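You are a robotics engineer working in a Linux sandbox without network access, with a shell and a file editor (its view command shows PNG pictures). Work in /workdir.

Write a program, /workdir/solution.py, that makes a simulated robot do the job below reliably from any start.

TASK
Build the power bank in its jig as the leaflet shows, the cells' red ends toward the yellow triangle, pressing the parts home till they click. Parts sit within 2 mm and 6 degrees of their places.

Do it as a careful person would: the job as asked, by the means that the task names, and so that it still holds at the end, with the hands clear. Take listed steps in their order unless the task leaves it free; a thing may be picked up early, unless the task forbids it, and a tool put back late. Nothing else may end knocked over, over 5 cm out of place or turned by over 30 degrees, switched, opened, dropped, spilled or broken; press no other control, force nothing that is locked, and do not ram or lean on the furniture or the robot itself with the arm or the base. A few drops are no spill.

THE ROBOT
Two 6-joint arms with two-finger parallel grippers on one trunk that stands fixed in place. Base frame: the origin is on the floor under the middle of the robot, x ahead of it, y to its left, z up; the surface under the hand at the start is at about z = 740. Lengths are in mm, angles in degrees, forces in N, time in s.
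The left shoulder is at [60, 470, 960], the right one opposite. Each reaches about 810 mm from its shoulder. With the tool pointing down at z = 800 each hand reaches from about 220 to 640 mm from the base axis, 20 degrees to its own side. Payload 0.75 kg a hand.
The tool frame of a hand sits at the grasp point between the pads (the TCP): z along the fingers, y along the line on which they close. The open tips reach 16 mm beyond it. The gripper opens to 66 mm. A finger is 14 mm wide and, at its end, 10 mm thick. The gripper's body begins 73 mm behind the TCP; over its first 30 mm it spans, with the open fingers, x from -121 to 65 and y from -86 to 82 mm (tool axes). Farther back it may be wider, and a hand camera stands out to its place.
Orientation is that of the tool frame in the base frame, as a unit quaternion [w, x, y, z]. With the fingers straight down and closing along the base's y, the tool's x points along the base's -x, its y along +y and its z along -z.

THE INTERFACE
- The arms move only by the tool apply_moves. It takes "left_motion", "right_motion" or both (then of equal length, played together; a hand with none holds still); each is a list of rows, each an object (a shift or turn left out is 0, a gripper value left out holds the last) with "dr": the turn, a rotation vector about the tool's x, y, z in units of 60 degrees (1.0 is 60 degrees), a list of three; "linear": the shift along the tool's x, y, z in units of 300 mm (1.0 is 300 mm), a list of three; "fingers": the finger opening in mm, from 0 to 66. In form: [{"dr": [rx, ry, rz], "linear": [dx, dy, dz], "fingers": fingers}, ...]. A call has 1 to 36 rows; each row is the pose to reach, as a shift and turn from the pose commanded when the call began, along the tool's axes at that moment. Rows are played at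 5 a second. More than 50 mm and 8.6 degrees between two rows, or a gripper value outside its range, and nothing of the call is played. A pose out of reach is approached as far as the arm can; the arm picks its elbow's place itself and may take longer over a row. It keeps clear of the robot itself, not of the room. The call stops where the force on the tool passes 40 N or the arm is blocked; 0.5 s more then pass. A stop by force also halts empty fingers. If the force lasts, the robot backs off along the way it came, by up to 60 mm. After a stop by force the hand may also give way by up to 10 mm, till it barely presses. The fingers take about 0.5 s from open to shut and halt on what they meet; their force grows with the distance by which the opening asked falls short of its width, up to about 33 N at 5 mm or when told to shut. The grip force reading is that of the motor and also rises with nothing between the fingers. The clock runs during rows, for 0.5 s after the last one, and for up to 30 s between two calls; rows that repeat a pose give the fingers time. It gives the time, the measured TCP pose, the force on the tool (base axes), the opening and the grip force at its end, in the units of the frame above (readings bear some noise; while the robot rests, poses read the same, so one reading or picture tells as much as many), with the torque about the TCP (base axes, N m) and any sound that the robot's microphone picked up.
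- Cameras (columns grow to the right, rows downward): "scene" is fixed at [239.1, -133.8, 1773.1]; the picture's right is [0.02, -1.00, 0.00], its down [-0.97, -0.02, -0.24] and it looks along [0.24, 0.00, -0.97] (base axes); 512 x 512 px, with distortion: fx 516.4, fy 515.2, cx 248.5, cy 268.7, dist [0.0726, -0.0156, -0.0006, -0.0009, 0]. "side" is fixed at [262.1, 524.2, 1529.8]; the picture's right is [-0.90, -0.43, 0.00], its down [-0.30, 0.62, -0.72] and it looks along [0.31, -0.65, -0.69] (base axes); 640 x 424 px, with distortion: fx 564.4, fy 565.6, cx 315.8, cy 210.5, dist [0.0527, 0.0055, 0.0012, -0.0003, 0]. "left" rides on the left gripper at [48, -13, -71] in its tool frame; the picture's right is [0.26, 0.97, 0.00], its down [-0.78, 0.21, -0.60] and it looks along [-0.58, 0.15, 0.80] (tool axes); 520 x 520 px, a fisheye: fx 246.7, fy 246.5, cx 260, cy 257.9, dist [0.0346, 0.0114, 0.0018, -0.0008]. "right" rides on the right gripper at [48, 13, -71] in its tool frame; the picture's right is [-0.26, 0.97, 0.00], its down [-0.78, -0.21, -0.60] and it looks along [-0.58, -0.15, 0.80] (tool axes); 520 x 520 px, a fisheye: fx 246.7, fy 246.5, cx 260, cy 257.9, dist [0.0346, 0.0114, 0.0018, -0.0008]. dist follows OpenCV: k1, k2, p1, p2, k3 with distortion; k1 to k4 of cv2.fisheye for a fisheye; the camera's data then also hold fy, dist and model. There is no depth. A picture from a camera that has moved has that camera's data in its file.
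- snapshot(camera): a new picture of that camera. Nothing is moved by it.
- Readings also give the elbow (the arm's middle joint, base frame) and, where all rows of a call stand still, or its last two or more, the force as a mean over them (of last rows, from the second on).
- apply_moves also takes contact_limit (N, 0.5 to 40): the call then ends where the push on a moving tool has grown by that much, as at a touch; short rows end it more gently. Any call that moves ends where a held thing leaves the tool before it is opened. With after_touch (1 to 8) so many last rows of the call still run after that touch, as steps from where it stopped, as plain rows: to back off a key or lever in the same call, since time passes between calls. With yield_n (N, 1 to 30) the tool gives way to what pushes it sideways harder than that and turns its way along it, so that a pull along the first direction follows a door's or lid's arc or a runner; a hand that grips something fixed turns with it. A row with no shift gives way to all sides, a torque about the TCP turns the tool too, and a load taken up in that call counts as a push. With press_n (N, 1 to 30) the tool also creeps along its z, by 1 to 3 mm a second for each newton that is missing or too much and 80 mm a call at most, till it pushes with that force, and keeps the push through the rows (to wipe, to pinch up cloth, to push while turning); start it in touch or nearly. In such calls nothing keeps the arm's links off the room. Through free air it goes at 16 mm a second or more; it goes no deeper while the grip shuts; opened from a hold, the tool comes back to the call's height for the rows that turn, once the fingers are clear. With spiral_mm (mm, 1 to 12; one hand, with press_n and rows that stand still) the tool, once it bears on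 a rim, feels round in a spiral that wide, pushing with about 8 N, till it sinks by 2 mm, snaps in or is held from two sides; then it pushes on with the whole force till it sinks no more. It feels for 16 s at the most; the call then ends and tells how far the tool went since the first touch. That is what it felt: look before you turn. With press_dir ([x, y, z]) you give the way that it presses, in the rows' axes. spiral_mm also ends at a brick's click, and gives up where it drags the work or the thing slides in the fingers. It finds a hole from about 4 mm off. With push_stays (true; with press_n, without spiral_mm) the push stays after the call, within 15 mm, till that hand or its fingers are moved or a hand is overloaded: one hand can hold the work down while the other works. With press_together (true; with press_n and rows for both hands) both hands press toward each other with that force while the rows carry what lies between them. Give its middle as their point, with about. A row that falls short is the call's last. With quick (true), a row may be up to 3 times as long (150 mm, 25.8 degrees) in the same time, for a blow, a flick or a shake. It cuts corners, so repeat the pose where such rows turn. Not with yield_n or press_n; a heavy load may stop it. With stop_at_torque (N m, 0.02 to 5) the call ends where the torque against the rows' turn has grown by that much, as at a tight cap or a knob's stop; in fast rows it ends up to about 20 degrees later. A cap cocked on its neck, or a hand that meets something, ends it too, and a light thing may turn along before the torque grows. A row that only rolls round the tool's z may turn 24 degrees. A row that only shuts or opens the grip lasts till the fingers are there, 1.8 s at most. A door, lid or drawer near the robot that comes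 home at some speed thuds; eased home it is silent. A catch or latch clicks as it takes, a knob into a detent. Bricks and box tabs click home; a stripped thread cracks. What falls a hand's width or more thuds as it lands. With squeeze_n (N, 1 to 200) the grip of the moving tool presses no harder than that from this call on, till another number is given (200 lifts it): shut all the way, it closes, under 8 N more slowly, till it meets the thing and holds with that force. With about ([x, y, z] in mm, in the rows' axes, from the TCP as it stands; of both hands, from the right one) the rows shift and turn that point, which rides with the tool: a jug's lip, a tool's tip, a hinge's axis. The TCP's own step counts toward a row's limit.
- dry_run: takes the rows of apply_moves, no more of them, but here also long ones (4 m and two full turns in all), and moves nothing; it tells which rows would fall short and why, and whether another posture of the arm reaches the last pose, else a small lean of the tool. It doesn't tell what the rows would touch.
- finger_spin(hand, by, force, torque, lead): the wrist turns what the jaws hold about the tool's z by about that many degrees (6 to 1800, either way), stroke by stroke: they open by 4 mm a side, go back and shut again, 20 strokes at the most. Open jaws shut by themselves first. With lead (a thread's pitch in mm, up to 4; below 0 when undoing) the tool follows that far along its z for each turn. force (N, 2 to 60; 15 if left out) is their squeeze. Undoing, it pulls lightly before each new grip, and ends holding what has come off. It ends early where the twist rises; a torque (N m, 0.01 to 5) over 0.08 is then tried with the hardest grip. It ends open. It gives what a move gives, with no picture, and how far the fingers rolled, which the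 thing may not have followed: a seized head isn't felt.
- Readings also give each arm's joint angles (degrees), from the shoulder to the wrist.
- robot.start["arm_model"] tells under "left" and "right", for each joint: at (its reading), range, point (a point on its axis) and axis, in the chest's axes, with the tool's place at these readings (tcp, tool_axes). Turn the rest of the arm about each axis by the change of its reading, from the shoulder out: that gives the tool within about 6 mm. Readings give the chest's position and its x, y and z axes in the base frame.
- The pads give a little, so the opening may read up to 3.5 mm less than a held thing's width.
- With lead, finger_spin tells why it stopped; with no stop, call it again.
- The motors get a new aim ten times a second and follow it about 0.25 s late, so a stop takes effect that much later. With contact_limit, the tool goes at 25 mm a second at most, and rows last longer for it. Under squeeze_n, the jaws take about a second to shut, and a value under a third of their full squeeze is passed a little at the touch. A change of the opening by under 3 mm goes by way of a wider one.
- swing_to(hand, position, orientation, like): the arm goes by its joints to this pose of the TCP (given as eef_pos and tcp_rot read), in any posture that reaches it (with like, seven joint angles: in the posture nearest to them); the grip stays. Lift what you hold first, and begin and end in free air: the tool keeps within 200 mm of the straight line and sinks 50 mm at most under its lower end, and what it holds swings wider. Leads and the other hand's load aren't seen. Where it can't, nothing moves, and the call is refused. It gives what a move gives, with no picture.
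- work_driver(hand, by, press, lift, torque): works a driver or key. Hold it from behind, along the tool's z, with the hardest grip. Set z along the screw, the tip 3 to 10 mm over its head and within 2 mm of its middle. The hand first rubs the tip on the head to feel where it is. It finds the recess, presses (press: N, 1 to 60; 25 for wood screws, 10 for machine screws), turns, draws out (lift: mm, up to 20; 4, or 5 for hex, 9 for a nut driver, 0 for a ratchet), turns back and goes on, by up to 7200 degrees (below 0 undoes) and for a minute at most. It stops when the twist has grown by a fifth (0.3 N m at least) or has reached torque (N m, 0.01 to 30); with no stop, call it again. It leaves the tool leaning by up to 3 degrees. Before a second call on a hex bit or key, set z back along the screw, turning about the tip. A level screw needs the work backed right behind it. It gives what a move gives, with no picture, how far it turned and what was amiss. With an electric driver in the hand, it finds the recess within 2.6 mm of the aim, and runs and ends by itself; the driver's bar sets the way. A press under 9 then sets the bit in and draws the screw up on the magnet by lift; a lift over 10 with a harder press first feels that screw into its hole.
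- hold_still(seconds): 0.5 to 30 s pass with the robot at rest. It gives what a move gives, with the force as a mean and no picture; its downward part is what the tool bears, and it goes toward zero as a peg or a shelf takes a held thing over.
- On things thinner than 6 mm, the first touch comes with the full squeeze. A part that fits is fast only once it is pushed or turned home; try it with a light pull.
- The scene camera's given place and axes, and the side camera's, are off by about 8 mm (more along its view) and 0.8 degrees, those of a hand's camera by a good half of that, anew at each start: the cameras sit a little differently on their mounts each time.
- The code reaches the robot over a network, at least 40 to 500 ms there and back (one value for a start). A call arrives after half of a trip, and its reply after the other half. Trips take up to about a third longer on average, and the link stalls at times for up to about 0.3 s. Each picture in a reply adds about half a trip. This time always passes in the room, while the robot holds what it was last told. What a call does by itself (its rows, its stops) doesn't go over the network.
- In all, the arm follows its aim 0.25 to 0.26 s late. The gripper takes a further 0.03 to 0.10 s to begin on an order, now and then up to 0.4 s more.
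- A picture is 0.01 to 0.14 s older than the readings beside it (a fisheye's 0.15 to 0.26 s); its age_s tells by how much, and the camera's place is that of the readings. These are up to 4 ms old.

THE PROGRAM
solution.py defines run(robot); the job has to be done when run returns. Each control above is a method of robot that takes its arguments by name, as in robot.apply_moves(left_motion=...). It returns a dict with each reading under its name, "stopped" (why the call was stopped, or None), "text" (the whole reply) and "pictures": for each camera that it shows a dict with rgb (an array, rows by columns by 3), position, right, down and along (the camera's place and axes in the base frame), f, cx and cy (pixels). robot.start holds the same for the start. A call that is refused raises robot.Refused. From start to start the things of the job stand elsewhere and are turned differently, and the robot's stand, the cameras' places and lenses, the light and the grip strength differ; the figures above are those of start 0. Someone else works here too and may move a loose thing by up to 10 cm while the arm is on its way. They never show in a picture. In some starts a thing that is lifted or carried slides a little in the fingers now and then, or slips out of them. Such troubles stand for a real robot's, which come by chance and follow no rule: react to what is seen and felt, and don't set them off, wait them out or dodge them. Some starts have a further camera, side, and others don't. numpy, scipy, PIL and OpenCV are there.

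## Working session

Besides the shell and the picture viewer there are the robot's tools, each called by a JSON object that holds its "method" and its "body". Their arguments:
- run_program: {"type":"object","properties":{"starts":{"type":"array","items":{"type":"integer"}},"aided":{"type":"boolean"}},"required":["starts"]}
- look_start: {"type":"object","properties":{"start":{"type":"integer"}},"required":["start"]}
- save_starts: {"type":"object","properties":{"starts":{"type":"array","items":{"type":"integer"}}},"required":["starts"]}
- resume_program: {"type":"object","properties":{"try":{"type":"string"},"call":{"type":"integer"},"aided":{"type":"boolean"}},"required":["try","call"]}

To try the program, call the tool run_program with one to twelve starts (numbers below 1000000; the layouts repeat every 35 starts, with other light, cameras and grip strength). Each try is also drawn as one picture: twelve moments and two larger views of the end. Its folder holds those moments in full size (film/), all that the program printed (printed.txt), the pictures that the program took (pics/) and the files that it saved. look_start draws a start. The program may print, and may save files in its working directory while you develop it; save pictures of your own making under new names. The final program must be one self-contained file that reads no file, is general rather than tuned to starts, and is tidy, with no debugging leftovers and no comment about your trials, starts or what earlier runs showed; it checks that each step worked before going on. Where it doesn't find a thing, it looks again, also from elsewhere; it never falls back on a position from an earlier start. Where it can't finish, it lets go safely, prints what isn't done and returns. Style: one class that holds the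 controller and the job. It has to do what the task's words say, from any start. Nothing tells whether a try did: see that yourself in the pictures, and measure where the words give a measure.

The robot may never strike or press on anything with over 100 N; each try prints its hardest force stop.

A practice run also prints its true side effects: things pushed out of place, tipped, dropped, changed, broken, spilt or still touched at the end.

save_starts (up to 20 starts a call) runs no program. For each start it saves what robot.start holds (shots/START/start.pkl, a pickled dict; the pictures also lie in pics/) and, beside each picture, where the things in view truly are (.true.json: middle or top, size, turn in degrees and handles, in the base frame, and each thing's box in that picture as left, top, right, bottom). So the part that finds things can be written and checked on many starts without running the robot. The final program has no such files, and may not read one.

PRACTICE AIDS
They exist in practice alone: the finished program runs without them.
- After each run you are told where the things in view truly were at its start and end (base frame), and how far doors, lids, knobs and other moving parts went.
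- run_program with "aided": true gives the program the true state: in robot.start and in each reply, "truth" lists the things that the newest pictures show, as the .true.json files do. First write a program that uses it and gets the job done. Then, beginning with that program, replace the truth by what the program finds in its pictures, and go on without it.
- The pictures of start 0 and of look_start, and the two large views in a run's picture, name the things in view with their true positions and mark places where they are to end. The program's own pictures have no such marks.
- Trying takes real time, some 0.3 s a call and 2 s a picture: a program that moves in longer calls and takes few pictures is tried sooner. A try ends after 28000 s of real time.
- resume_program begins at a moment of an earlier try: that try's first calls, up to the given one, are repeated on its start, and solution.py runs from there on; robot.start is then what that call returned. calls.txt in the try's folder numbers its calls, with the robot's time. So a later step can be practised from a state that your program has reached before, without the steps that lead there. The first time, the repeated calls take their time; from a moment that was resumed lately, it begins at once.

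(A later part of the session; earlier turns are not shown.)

View /workdir/runs/023_start3/film.png

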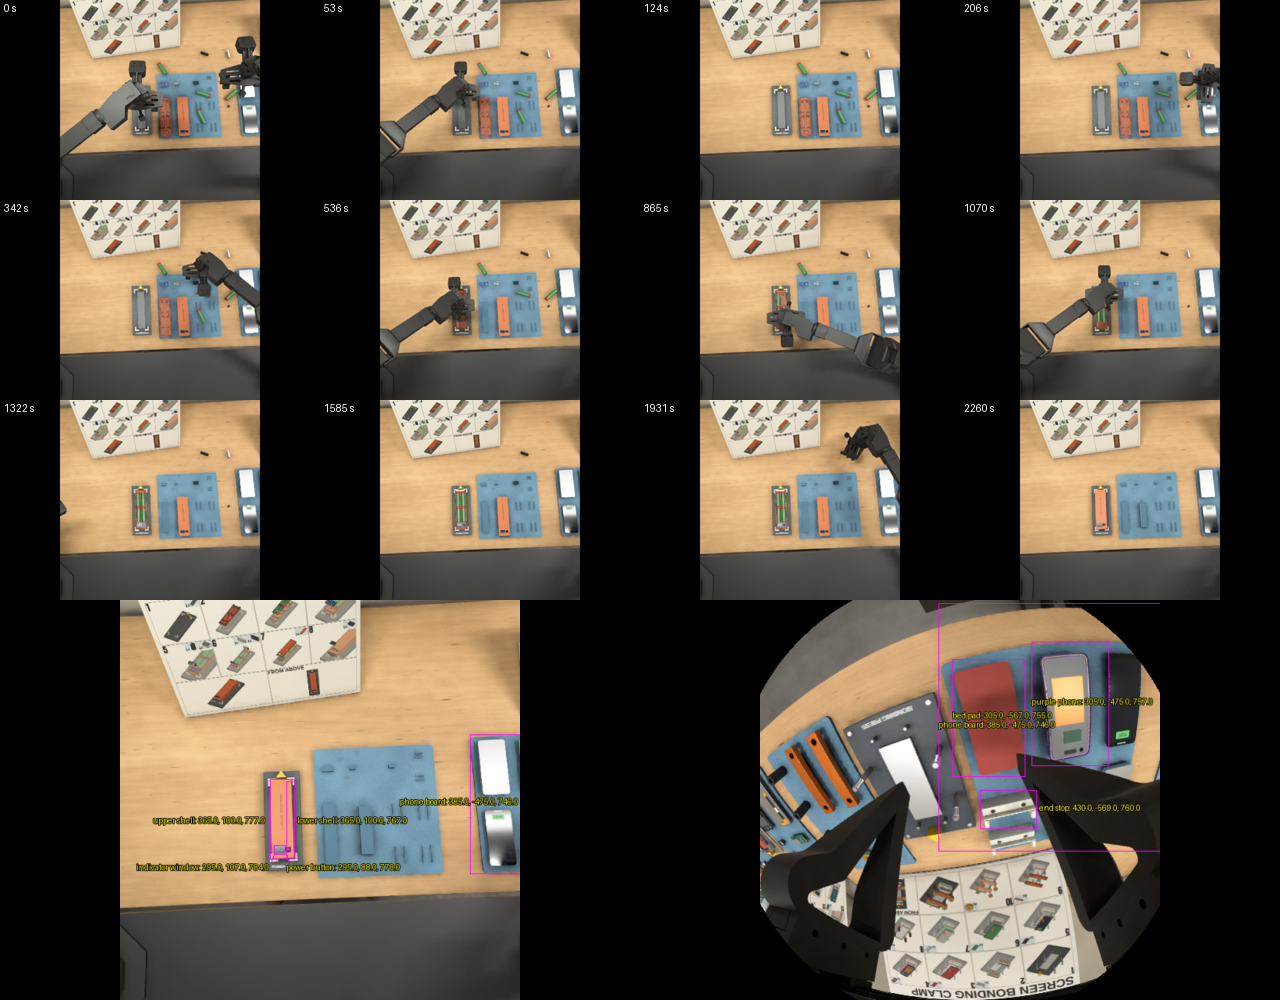

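```bash
cd /workdir; cat > lg <<'EOF'
#!/bin/bash
# lg run start from to : compact log
f=$(ls -d /workdir/runs/$1_start$2)/log.txt
awk -v a=${3:-0} -v b=${4:-99999} '{n=$1; gsub(/[\[\]]/,"",n); if (n+0>=a && n+0<=b) print}' $f | grep -v ' asm ' | sed -E 's/ up1.00//g; s/ +/ /g; s/\[ /[/g; s/ \]/]/g; s/; the commanded pose is now the measured one//; s/ t0\)/)/; s/([0-9]\.[0-9])[0-9]([] ].*\] .*[(S])/\1\2/' | cut -c1-190
EOF
chmod +x lg; ./lg 023 3 315 900 | grep -v -E 'refit.* 0\.[7-9]'
```

```text
 317 858 held 0.7 160 gap 17.3 [-0.19 -0.09 0.22 -0.01 -0.28 0.19] (341.9 90.4 801.0 h-0.3 up0.99) TRUE(340 90 803 h-1 t6) #56
 319 861 held 0.6 150 gap 17.3 [0.02 -0.15 -0.37 0.02 -0.53 -0.19] (343.1 90.4 790.7 h0.5 up0.99) TRUE(341 90 792 h0 t6) #57
 323 875 settle True 4 [-0.24 -0.38 -0.15]
 324 877 release (344.5 88.1 779.4 h0.3 up0.99) seat (343.7 88.8 770.7 h0.1) gap 17.3 [3.2 5.8 3.8]
 328 883 plan cell left w18 g0.7 take 1.2 lean 13 gap 34 leave 4.6 lean 8 rise 8.9 SEAT 0.9s
 338 917 settle True 3 [0.4 0.41 1.11]
 341 921 held 0.5 178 gap 17.3 [-1.73 0.28 2.31 -0.1 -6.84 0.39] SLID (344.3 89.5 795.3 h-1.4 up0.97) TRUE(341 89 798 h1 t9) #61
 341 921 plan cell left w18 g0.7 take - leave 4.3 lean 11 rise 6.9 SEAT 0.8s
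 343 925 held 0.7 165 gap 17.3 [0.18 0.03 -0.13 -0.02 0.09 0.05] (343.8 88.5 800.0 h0.1 up0.99) TRUE(341 88 802 h1 t6) #62
 345 928 held 0.6 164 gap 17.3 [-0.16 0.1 0.14 -0.02 0.21 -0.1] (344.5 88.2 788.0 h0.3 up0.99) TRUE(342 88 790 h1 t6) #63
 347 936 settle True 2 [-0.16 -0.01 0.72]
 348 939 release (343.4 89.7 777.0 h-0.0 up0.99) seat (343.8 88.6 770.5 h0.2) gap 17.3 [-0.7 0.2 4.4]
 352 944 locate cell at [343. 88.] 0.71 m62 (344.4 90.7 775.8 h0.3) TRUE(342 90 778 h2 t20) #65 1.5s
 356 959 settle True 3 [0.73 0.24 0.97]
 358 964 push left 4 [0.2 0.04 6.88] [-0.4 3.4 5.5]
 359 966 push left 8 [0.26 0.76 6.08] [1.6 -0.8 9.2]
 360 967 push left 12 [0.32 1.49 5.68] [-0.4 3.9 12.]
 361 969 push left 16 [0.42 1.69 5.58] [5.6 -7.6 19.6]
 [362] snap
 362 971 push left 20 [-1.1 3.96 -0.02] [1.9 -1.5 16.2]
 363 974 DONE cell TRUE(342 89 771 h-1 t47)
 363 974 STEP 4 cell cpu 141 mem 223
 363 974 plan cell right w18 g2.8 take 3.8 lean 23 gap 34 leave 4.0 lean 24 rise 0.0 (array([248., 42., 749.]), 0, 'up1.0') 1.6s
 370 992 refit cell 0.6 330 [0.14 0.25 0.01 0.09 -0.28 -0.04] (558.7 -2.0 750.2 h30.0) TRUE(556 -3 752 h30 t5) #67
 371 996 settle True 1 [0.29 0.14 1.01]
 374 1001 held 0.1 187 gap 17.2 [-0.84 -0.03 -0.21 0.07 -0.14 0.21] (556.3 -2.9 761.6 h29.6 up0.97) TRUE(553 -4 763 h29 t5) #68
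 377 1010 held 0.0 191 gap 17.2 [0. 0. -0. 0. 0. 0.] (250.4 43.6 780.1 h0.1) TRUE(247 44 782 h0 t10) #69
 380 1020 release (247.6 44.1 778.5 h0.4) seat (412.1 89.0 770.4 h0.1) gap 17.2 [-0.1 -0.1 2.9]
 385 1027 refit cell 0.5 135 [-0.05 -0.15 -0.21 0.13 0.45 0.15] (247.5 43.9 748.9 h0.2) TRUE(246 44 749 h0 t10) #70
 385 1027 locate cell at [248. 44.] 0.51 m30 (248.7 43.8 748.2 h-0.0) TRUE(246 44 749 h0 t10) #71 1.2s
 385 1027 plan cell left w18 g0.7 take 0.0 lean 0 gap 34 leave 4.4 lean 8 rise 8.9 SEAT 0.6s
 393 1053 refit cell 0.6 331 [-0.14 -0.01 0.53 0.12 0.17 0.11] (247.7 43.8 749.6 h0.3) TRUE(246 44 749 h0 t10) #73
 395 1061 settle True 2 [0.39 0.56 0.07]
 398 1065 held 0.4 192 gap 17.3 [0.22 0.07 -0.18 -0.02 -0.21 -0.4] (246.9 45.3 770.8 h0.9) TRUE(245 46 770 h1 t15) #74
 400 1070 held 0.3 137 gap 17.3 [0.37 0.09 0.46 -0.05 -1.58 0.36] (411.2 89.5 799.4 h-0.4 up0.99) TRUE(410 90 799 h0 t8) #75
 402 1073 held 0.2 132 gap 17.3 [-0.02 0.02 0. -0.03 -0.11 -0.16] (411.9 88.9 788.6 h0.3 up0.99) TRUE(411 89 788 h0 t8) #76
 403 1078 settle True 1 [-0.13 0.01 0.6]
 404 1080 release (413.3 87.5 781.9 h0.1 up0.99) seat (412.1 88.7 770.9 h0.0) gap 17.3 [-7.1 8.4 3.1]
 413 1102 settle True 4 [0.48 0.13 0.58]
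 415 1106 push left 4 [-0.56 1.73 7.45] [-4.8 4.5 6.9]
 416 1108 push left 8 [-0.88 2.03 6.36] [2.6 -2.7 11.]
 417 1110 push left 12 [-1.05 2.14 5.76] [-0.5 1.4 16.]
 [418] snap
 418 1112 push left 16 [-0.52 3.63 0.24] [-3.8 5.8 13.4]
 419 1114 DONE cell TRUE(410 90 771 h1 t17)
 419 1114 STEP 5 charge board cpu 155 mem 223
 419 1114 plan charge board left w22 g1.0 take 3.7 lean 23 gap 38 leave 11.6 lean 24 rise 9.0 SEAT 0.5s
 422 1121 refit charge board 0.6 232 [0.32 -0.57 -0.03 -0.69 -0.01 0.04] (482.6 -7.5 755.1 h0.3) TRUE(480 -7 755 h0) #78
 422 1121 locate charge board at [483. -8.] 0.63 m80 (482.6 -7.5 755.2 h0.3) TRUE(480 -7 755 h0) #79 1.6s
 424 1125 refit charge board 0.6 502 [0.01 0.15 0.08 -0.34 -0.1 0.24] (482.6 -7.4 755.2 h0.5) TRUE(480 -7 755 h0) #80
 424 1125 locate charge board at [483. -7.] 0.62 m166 (482.6 -7.4 755.6 h0.5) TRUE(480 -7 755 h0) #81 1.8s
 430 1148 settle False 6 [0.24 0.63 -0.17]
 433 1152 held 0.6 276 gap 20.7 [-0.57 0.13 0.1 -0. -0.33 1.27] (481.6 -6.0 770.3 h-0.6) TRUE(479 -6 772 h-1 t3) #82
 435 1157 held 0.7 278 gap 20.7 [0.22 0.09 -0.15 0.2 -0.52 0.64] (296.7 98.4 795.2 h-0.3) TRUE(294 99 796 h-1 t4) #83
 437 1160 held 0.7 277 gap 20.7 [-0.02 0. 0.12 0.18 0.57 0.18] (297.1 99.9 781.5 h0.2) TRUE(295 101 782 h0 t4) #84
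 442 1177 settle True 5 [-0. -0.1 0.17]
 443 1179 release (298.4 98.6 778.9 h0.1) seat (297.6 99.5 770.0 h0.3) gap 20.6 [0.3 2.1 9.1]
 450 1196 settle True 1 [0.44 0.15 1.22]
 [452] snap
 452 1201 push left 4 [0.21 -0.49 1.35] [-1.4 2.2 5.9]
 453 1203 DONE charge board TRUE(295 100 771 h0)
 453 1203 STEP 6 indicator cpu 165 mem 223
 453 1203 plan indicator right w20 g0.0 take 0.4 lean 8 gap 36 leave 0.4 lean 8 rise 0.0 (array([252., -42., 750.]), 90, 'up1.0') 0.8s
 463 1233 settle True 3 [0.17 -0.58 -0.97]
 466 1237 held 0.7 250 gap 19.4 [-0.32 0.07 -0.95 0.09 -1.2 0.01] (481.3 -66.4 775.0 h0.1) TRUE(479 -67 775 h0 t1) #88
 469 1244 held 0.8 251 gap 19.4 [0.03 0.09 -0.48 -0.12 0.97 0.17] (251.7 -41.0 768.2 h89.8) TRUE(249 -41 769 h90 t1) #89
 471 1250 release (251.3 -42.7 750.3 h90.2) seat (297.7 106.4 773.5 h0.2) gap 19.4 [0.6 0.5 5.3]
 475 1257 plan indicator left w20 g0.0 take 0.0 lean 0 gap 36 leave 0.0 lean 0 rise 0.0 SEAT 0.1s
 486 1288 settle True 4 [0.09 0.26 1.21]
 489 1292 held 0.8 215 gap 19.5 [0.05 0.1 -0.52 0.05 -0.69 0.07] (251.8 -42.1 767.9 h90.3) TRUE(249 -41 769 h90 t1) #93
 492 1299 held 0.7 212 gap 19.5 [0.28 -0.04 -0.4 0.02 -0.21 0.02] (299.0 105.3 794.4 h0.4) TRUE(297 106 795 h0 t1) #94
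 494 1302 held 0.8 214 gap 19.5 [0.01 0. -0.04 -0.01 0.46 -0.03] (297.4 105.3 780.0 h0.1) TRUE(295 106 780 h0) #95
 [496] snap, pop
 496 1309 settle True 2 [-0.36 0.16 0.17]
 497 1311 release (297.8 105.5 775.2 h0.3) seat (297.4 105.8 774.2 h0.2) gap 19.5 [1.4 -2.2 5.9]
 501 1316 DONE indicator TRUE(295 108 776 h0)
 501 1316 STEP 7 button cpu 173 mem 223
 501 1316 plan button right w9 g0.0 take 0.4 lean 8 gap 25 leave 1.0 lean 8 rise 0.0 SEAT 0.1s
 510 1344 settle True 2 [0.04 0.03 0.6]
 513 1348 held 0.9 30 gap 7.8 [0.46 0.01 0.45 0.09 -1.09 -0.01] (367.0 -297.3 769.5 h-70.9) TRUE(364 -297 771 h40) #99
 516 1357 held 0.7 24 gap 7.7 [0.13 -0.03 0.19 0.05 -0.67 -0.01] (298.8 88.2 798.5 h59.9) TRUE(296 88 801 h170 t1) #100
 518 1360 held 0.6 24 gap 7.7 [0.01 -0.04 0.05 0.08 -0.05 -0.02] (297.6 88.5 787.3 h60.0) TRUE(295 88 790 h170 t2) #101
 [519] snap
 519 1365 settle True 1 [-0.07 -0.39 -0.04]
 520 1367 release (298.8 89.4 777.0 h60.4) seat (297.7 87.6 776.5 h0.2) gap 7.9 [-6.5 -14.2 4.]
 524 1373 refit button 0.6 37 [0.08 0.29 -0.62 1.28 -1.24 -0.03] (297.5 88.0 777.4 h0.2) TRUE(296 89 778 h170) #102
 524 1373 locate button at [297. 88.] 0.66 m17 (297.8 88.4 776.4 h-0.1) TRUE(296 89 778 h170) #103 1.8s
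 524 1373 DONE button TRUE(296 89 778 h170)
 524 1373 STEP 8 torch panel cpu 180 mem 223
 524 1373 plan torch panel right w6 g0.0 take 0.0 lean 0 gap 22 leave 0.0 lean 0 rise 0.0 (array([248., 42., 749.]), 60, 'up1.0') 0.7s
 527 1383 refit torch panel 0.6 80 [-0.11 -0.03 -0.07 -0.12 -0.14 -0.12] (614.3 -314.5 749.6 h-82.2) TRUE(612 -315 749 h-82) #104
 527 1383 locate torch panel at [614. -315.] 0.63 m30 (614.3 -314.5 749.5 h-82.2) TRUE(612 -315 749 h-82) #105 1.8s
 529 1387 refit torch panel 0.5 184 [0.11 0.03 -0.09 -0. -0.01 0.1] (614.4 -314.5 749.5 h-82.1) TRUE(612 -315 749 h-82) #106
 529 1387 locate torch panel at [614. -314.] 0.69 m59 (614.8 -315.3 749.1 h98.0) TRUE(612 -315 749 h-82) #107 2.3s
 529 1387 plan torch panel right w6 g0.0 take 0.2 lean 5 gap 22 leave 0.0 lean 0 rise 0.0 (array([246., 42., 749.]), 60, 'up1.0') 0.7s
 531 1392 refit torch panel 0.6 135 [0.64 -0.72 -0.29 -3.35 -1. 0.17] (615.4 -316.0 748.8 h98.1 up0.99) TRUE(612 -315 749 h-82) #108
 531 1392 locate torch panel at [615. -316.] 0.78 m60 (615.7 -316.0 748.6 h98.1 up0.99) TRUE(612 -315 749 h-82) #109 2.2s
 533 1396 refit torch panel 0.5 218 [-0.66 -0.18 -0.11 -0.1 0.09 0.04] (615.0 -316.2 748.5 h98.2 up0.99) TRUE(612 -315 749 h-82) #110
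 533 1396 locate torch panel at [615. -316.] 0.48 m49 (614.7 -316.1 748.5 h98.1 up0.99) TRUE(612 -315 749 h-82) #111 1.7s
 538 1415 settle True 5 [0.39 -0.06 0.74]
 541 1419 held 0.3 89 gap 5.0 [0. 0. 0. 0. 0. 0.] (612.8 -316.3 764.7 h98.6 up0.99) TRUE(610 -316 766 h-82 t8) #112
 544 1428 held 0.3 86 gap 5.0 [0. 0. 0. 0. 0. 0.] (244.4 43.3 768.8 h59.9) TRUE(242 44 772 h-120 t2) #113
 546 1435 release (247.4 42.3 749.6 h60.1) seat (451.8 99.8 770.8 h0.1) gap 5.0 [-0.4 0.5 5.6]
 550 1441 refit torch panel 0.4 131 [-0.44 0.42 -0.19 0.09 0.21 -0.56] (246.9 42.8 749.1 h59.4) TRUE(245 43 749 h-120) #114
 550 1441 locate torch panel at [247. 43.] 0.57 m40 (246.7 41.7 748.3 h59.6) TRUE(245 43 749 h-120) #115 2.1s
 550 1441 plan torch panel left w38.7 g3.0 take 0.2 lean 5 gap 54.7 leave 0.4 lean 0 rise 1.1 SEAT 0.2s
 560 1475 settle True 2 [-0.37 -0.33 0.45]
 563 1479 held 0.7 106 gap 38.1 [-0.34 0.03 -0.22 0.13 -2.67 -0.26] (246.8 43.2 770.3 h60.6) TRUE(244 44 771 h-120) #118
 566 1485 held 0.5 93 gap 38.1 [0.26 -0. -0.27 -0.14 -1.07 0.11] (452.0 100.9 801.3 h-0.2) TRUE(450 101 802 h179) #119
 568 1488 held 0.8 97 gap 38.1 [0.05 -0.11 -0.13 0.05 -0.4 0.11] (452.7 100.2 787.3 h-0.3) TRUE(451 101 788 h179 t1) #120
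 574 1509 settle False 6 [0.03 0.68 0.18]
 575 1513 release (452.7 99.4 772.8 h0.2) seat (451.9 99.7 770.7 h0.1) gap 38.1 [-11.1 11.2 3.5]
 583 1531 settle True 3 [0.25 -0.42 1.42]
 585 1535 push left 4 [-0.4 -0.02 1.23] [4. -3.4 5.4]
 586 1537 push left 8 [-1.1 0.31 0.12] [0.6 -0.3 12.]
 587 1539 push left 12 [-1.05 0.36 -0.06] [13.3 -12.1 17.4]
 588 1541 push left 16 [-1.15 0.35 -0.06] [-5.7 4.8 17.5]
 589 1543 push left 20 [-1.15 0.46 -0.06] [0.6 -0.7 22.4]
 590 1544 push left 24 [-1.25 0.56 -0.16] [7.8 -7.2 27.2]
 591 1546 push left 28 [-1.45 0.56 -0.26] [13.2 -12.7 32.2]
 [592] stopped in row 3 (left hand): the force on the tool passed its limit at 40 N (the readings are from after the stop) 
 592 1548 RECOVER the left arm was stopped: stopped in row 3 (left hand): the force on the tool passed its limit at 40 N (the readings are from after the stop)
 598 1561 settle True 3 [0.54 -0.5 0.51]
 600 1565 push left 4 [-0.42 -0.53 0.13] [5.2 -4.1 5.5]
 601 1567 push left 8 [-0.3 0.31 -0.18] [7.2 -7.6 13.4]
 602 1569 push left 12 [-0.48 0.35 -0.16] [-5.8 4.8 16.7]
 603 1571 push left 16 [-0.48 0.45 -0.16] [1.2 -2. 19.9]
 604 1573 push left 20 [-0.48 0.45 -0.26] [8.8 -8. 25.3]
 605 1575 push left 24 [-0.46 0.59 -0.37] [16.1 -16.6 29.1]
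 [606] stopped in row 5 (left hand): the force on the tool passed its limit at 40 N (the readings are from after the stop) 
 606 1576 RECOVER the left arm was stopped: stopped in row 5 (left hand): the force on the tool passed its limit at 40 N (the readings are from after the stop)
 611 1585 overview scene
 611 1585 plan torch panel left w38.7 g3.0 take 0.9 lean 8 gap 54.7 leave 0.9 lean 8 rise 0.0 SEAT 0.2s
 614 1594 locate torch panel at [452. 101.] 0.71 m30 (451.3 100.5 770.9 h-179.8) TRUE(449 101 771 h-180) #123 2.6s
 614 1594 plan torch panel left w38.7 g3.0 take 1.4 lean 7 gap 54.7 leave 0.9 lean 8 rise 0.0 SEAT 0.2s
 618 1602 refit torch panel 0.6 164 [-0.03 0.02 -0.15 0.07 0.15 0.01] (451.5 100.4 770.7 h-179.9) TRUE(449 101 771 h-180) #125
 620 1610 settle True 2 [0.67 -0.2 -0.33]
 623 1614 held 0.3 98 gap 38.5 [0.02 -0.05 0.03 -0.03 0.19 -0.15] (451.0 102.6 788.9 h-179.8) TRUE(449 103 790 h-180 t1) #126
 626 1624 held 0.5 69 gap 38.5 [0.29 -0.12 -0.27 -0.05 -0.69 -0.13] (451.1 99.7 798.0 h-0.1) TRUE(449 100 799 h0 t1) #127
 628 1627 held 0.7 104 gap 38.5 [0.1 -0.06 -0.28 0.04 0.46 -0.02] (451.9 98.7 788.5 h0.3) TRUE(450 100 789 h0 t1) #128
 633 1645 settle True 5 [-0.23 -0.23 0.12]
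 634 1649 release (455.0 96.7 779.4 h0.2) seat (451.8 99.1 770.6 h0.3) gap 38.5 [-10.3 8.7 10.1]
 638 1654 refit torch panel 0.5 54 [0.65 0.16 0.36 0.28 1.64 -0.82] (453.0 99.9 771.6 h-0.5) TRUE(448 99 777 h-5 t27) #129
 638 1654 locate torch panel at [453. 100.] 0.53 m17 (447.9 100.0 771.4 h-2.1) TRUE(448 99 777 h-5 t27) #130 2.4s
 645 1679 settle False 6 [0.28 -0.99 2.34]
 647 1684 push left 4 [0.09 -1.43 6.98] [-4.3 5.3 9.1]
 648 1685 push left 8 [0.1 -1.43 6.48] [11.3 -12.3 15.7]
 649 1687 push left 12 [-0.11 -1.23 6.68] [-7.5 6.1 16.1]
 650 1689 push left 16 [-0.12 -1.16 6.09] [0.3 -0.9 19.8]
 651 1691 push left 20 [-0.09 -1.25 5.99] [-1.7 1.3 22.5]
 [652] stopped in row 6 (left hand): the force on the tool passed its limit at 40 N (the readings are from after the stop) 
 652 1693 RECOVER the left arm was stopped: stopped in row 6 (left hand): the force on the tool passed its limit at 40 N (the readings are from after the stop)
 661 1715 settle False 6 [0.47 -0.83 2.12]
 663 1720 push left 4 [0.07 -0.33 6.88] [-7.2 6.8 9.2]
 664 1722 push left 8 [-0.02 -0.36 6.39] [6.7 -7.2 17.1]
 665 1724 push left 12 [0.31 -0.65 5.99] [12.8 -11.7 19.8]
 666 1726 push left 16 [0.21 -0.45 5.99] [3.4 -3.1 21.1]
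 667 1728 push left 20 [0.09 -0.29 5.9] [-9.6 8.9 21.8]
 668 1729 push left 24 [0.19 -0.39 5.7] [-3.7 4. 26.8]
 [669] stopped in row 6 (left hand): the force on the tool passed its limit at 40 N (the readings are from after the stop) 
 669 1731 RECOVER the left arm was stopped: stopped in row 6 (left hand): the force on the tool passed its limit at 40 N (the readings are from after the stop)
 674 1740 overview scene
 674 1740 plan torch panel left w38.7 g3.0 take 0.2 lean 6 gap 54.7 leave 0.8 lean 8 rise 0.0 SEAT 0.2s
 677 1749 refit torch panel 0.3 103 [-7.32 -1.76 0.38 -0.52 -1.3 -5.43] (453.0 99.9 771.6 h-0.5) TRUE(447 98 777 h-5 t28) #131
 677 1749 locate torch panel at [453. 100.] 0.72 m73 (451.5 98.3 779.5 h1.7 up0.40) TRUE(447 98 777 h-5 t28) #132 3.3s
 677 1749 plan torch panel left w38.7 g4.0 take 4.9 lean 26 gap 54.7 leave 11.1 lean 40 rise 0.0 (array([434., 0., 754.]), 180, 'up1.0') 2.1s
 679 1759 refit torch panel 0.5 124 [-1.47 0.16 -0.41 -0.26 1.59 1.16] (450.0 98.5 779.0 h3.3 up0.43) TRUE(447 98 777 h-5 t28) #133
 679 1759 locate torch panel at [450. 98.] 0.59 m35 (452.3 98.3 779.2 h2.6 up-0.48) TRUE(447 98 777 h-5 t28) #134 2.9s
 681 1764 locate torch panel at [450. 98.] 0.58 m76 (452.2 98.1 778.1 h4.0 up0.48) TRUE(447 98 777 h-5 t28) #136 3.8s
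 686 1786 settle True 5 [-0.36 -0.47 0.79]
 689 1790 held 0.4 140 gap 38.0 [2.25 0.2 2.78 -0.08 -10.75 -0.39] SLID (451.4 98.0 796.4 h0.7 up0.60) TRUE(447 99 798 h-5 t28) #137
 689 1790 plan torch panel left w38.7 g4.0 take - leave 6.5 lean 29 rise 0.0 (array([246., 42., 749.]), -120, 'up1.0') 1.7s
 693 1806 held 0.8 145 gap 38.1 [1.91 0.04 -1.53 -1.84 -25.22 -0.63] SLID (246.4 41.2 783.3 h-118.5 up0.91) TRUE(244 42 783 h-116 t27) #138
 693 1806 plan torch panel left w38.7 g4.0 take - leave 0.3 lean 4 rise 0.0 SEAT 0.1s
 698 1823 held 0.6 158 gap 38.1 [0.12 0.09 -0.05 -0.25 -1.32 -0.22] (451.1 98.8 805.8 h0.6) TRUE(449 99 807 h2 t3) #139
 700 1826 held 0.7 158 gap 38.1 [-0.01 -0.01 0.1 -0.21 -0.2 -0.02] (453.3 98.1 793.1 h0.1) TRUE(451 99 794 h1 t2) #140
 705 1844 settle True 5 [-0.4 -0.03 0.76]
 706 1848 release (451.8 100.2 771.6 h0.2) seat (452.0 99.0 771.2 h0.2) gap 38.1 [5.4 -5.4 3.9]
 717 1873 settle True 6 [0.34 -0.01 1.89]
 [719] snap
 719 1877 push left 4 [-0.63 0.43 0.21] [0.2 -0.3 4.8]
 720 1880 DONE torch panel TRUE(450 100 771 h-1)
 720 1880 STEP 9 port panel cpu 237 mem 223
 720 1880 plan port panel right w6 g0.0 take 1.7 lean 16 gap 22 leave 1.8 lean 16 rise 0.0 (array([246., 42., 749.]), 90, 'up1.0') 0.8s
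 728 1902 refit port panel 0.6 267 [-0.03 0.04 -0.03 0.31 0.41 0.01] (622.6 -204.9 749.3 h155.5) TRUE(621 -206 749 h155) #143
 728 1902 locate port panel at [623. -205.] 0.72 m91 (622.3 -204.6 749.8 h155.6 up0.99) TRUE(621 -206 749 h155) #144 3.6s
 736 1929 settle False 8 [0.87 -0.97 4.87]
 739 1933 held 0.7 64 gap 5.2 [0.07 0.2 -0.04 -1.01 0.54 0.06] SLID (621.1 -206.5 766.5 h155.4 up0.99) TRUE(619 -207 767 h155 t4) #145
 739 1933 plan port panel right w6 g0.0 take - leave 1.8 lean 16 rise 0.0 (array([246., 42., 749.]), 60, 'up1.0') 0.9s
 743 1949 held 0.7 66 gap 5.2 [-0.09 -0.04 -0.04 -0.74 0.18 -0.25] (246.9 40.5 769.3 h59.8) TRUE(244 41 771 h60 t2) #146
 745 1955 release (246.1 44.8 752.7 h60.0) seat (282.5 99.0 770.7 h0.2) gap 5.2 [-0.6 0.1 5.]
 749 1961 refit port panel 0.5 123 [-0.18 -0.19 -0.15 -0.01 0.22 -0.03] (245.9 44.6 749.1 h60.0) TRUE(243 45 749 h60) #147
 749 1961 locate port panel at [246. 45.] 0.81 m83 (246.1 45.1 749.0 h59.9) TRUE(243 45 749 h60) #148 2.8s
 749 1961 plan port panel left w38.7 g3.0 take 0.1 lean 4 gap 54.7 leave 0.0 lean 0 rise 0.0 SEAT 0.1s
 760 1997 settle True 3 [0.09 0.52 -0.03]
 763 2001 held 0.9 176 gap 38.0 [0.34 0.19 0.36 0.05 0.84 -0.14] (244.8 45.1 768.0 h60.2) TRUE(243 45 769 h60) #151
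 765 2006 held 0.8 163 gap 38.0 [-0.19 0.11 0.22 -0.02 0.28 -0.04] (283.5 98.4 803.6 h0.4) TRUE(281 99 805 h0 t1) #152
 767 2009 held 0.8 173 gap 38.0 [-0.11 0.06 0.24 -0.06 -0.18 -0.02] (282.0 98.0 789.3 h0.5) TRUE(279 98 791 h0 t1) #153
 770 2020 settle True 3 [-0.34 -0.35 -0.23]
 771 2025 release (282.9 99.6 770.6 h0.5) seat (282.0 99.0 771.2 h0.3) gap 38.0 [1. -0.7 6.1]
 775 2030 refit port panel 0.6 160 [0.45 1.24 0.68 -3.83 1.05 1.63] (282.5 100.9 773.2 h1.5) TRUE(280 101 775 h0 t9) #154
 779 2043 settle True 3 [-0.77 -0.45 0.28]
 [781] snap
 781 2047 push left 4 [0.06 1.07 -0.51] [2.4 -5.3 8.2]
 782 2050 DONE port panel TRUE(280 100 771 h0)
 782 2050 STEP 10 upper shell cpu 253 mem 223
 782 2050 plan upper shell left w47.8 g4.0 take 1.8 lean 16 gap 63.8 leave 3.5 lean 16 rise 0.0 SEAT 0.4s
 794 2075 settle False 7 [-0. -1.8 7.09]
 798 2080 held 0.9 296 gap 47.7 [0.23 -0.05 0.1 0.23 0.03 -0.39] SLID (331.2 -87.1 781.1 h1.1) TRUE(328 -86 781 h1 t1) #157
 798 2080 plan upper shell left w47.8 g4.0 take - leave 3.9 lean 17 rise 0.0 SEAT 0.3s
 800 2085 held 0.8 291 gap 47.7 [0.08 0.01 -0.01 -0.22 -0.26 -0.13] (366.4 100.6 803.2 h0.4) TRUE(364 101 804 h0 t1) #158
 802 2087 held 0.8 292 gap 47.7 [0.54 -0.01 -0.47 -0.14 0.03 -0.01] (367.3 99.1 797.8 h0.0) TRUE(365 100 798 h0 t1) #159
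 804 2095 settle True 2 [-0.22 0.27 0.38]
 806 2101 release (367.8 98.3 778.0 h0.2) seat (366.5 99.6 776.1 h0.0) gap 47.7 [-6.6 11. 9.4]
 814 2122 settle True 3 [-0.47 0.02 0.28]
 [816] snap
 816 2126 push left 4 [-0.63 0.73 0.58] [8. -9.8 10.8]
 817 2128 DONE upper shell TRUE(365 100 777 h0)
 817 2128 STEP 11 window cpu 259 mem 223
 817 2128 plan window right w17 g0.0 take 0.0 lean 1 gap 33 leave 0.0 lean 0 rise 0.0 (array([256., -48., 746.]), 0, 'up1.0') 0.5s
 826 2151 settle True 2 [-0.78 -0.25 0.15]
 829 2155 held 0.5 54 gap 16.1 [-1.39 0.08 -0.2 -0.11 0.73 -0.03] (479.2 -155.4 772.5 h-0.4) TRUE(477 -156 774 h-1 t11) #163
 831 2160 held 0.6 58 gap 16.1 [-0.17 0.04 -0.52 -0.11 -1.6 -0.12] (255.4 -48.3 768.3 h0.3) TRUE(253 -49 770 h-1 t12) #164
 833 2166 release (256.3 -48.6 746.0 h0.1) seat (297.7 106.1 781.1 h0.2) gap 16.0 [-0.4 -3. 6.5]
 837 2172 plan window left w17 g0.0 take 0.0 lean 0 gap 33 leave 0.4 lean 0 rise 1.0 SEAT 0.1s
 848 2203 settle True 4 [0.28 -0.48 0.17]
 851 2207 held 0.6 55 gap 16.4 [0.14 0.05 0.56 -0.04 0.39 -0.28] (255.4 -46.7 764.1 h-0.3) TRUE(253 -45 766 h0 t1) #168
 853 2211 held 0.7 61 gap 16.4 [-0.12 0.11 0.29 -0.2 -0.17 -0.53] (296.6 105.9 803.9 h0.6) TRUE(295 107 806 h0 t2) #169
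 855 2213 held 0.5 61 gap 16.4 [-0.23 0.14 0.02 -0.07 0.12 -0.43] (298.0 105.7 791.6 h0.9) TRUE(295 107 793 h0 t2) #170
 861 2234 settle False 6 [0.04 -0.31 0.26]
 862 2237 release (297.6 106.4 783.8 h0.1) seat (297.7 106.5 782.3 h0.2) gap 16.4 [0.3 -2.4 5.]
 868 2248 settle True 1 [0.51 -0.54 -0.28]
 [869] snap
 870 2252 DONE window TRUE(295 107 784 h-2)
 870 2252 RECOVER None
 874 2260 END cpu 268
```

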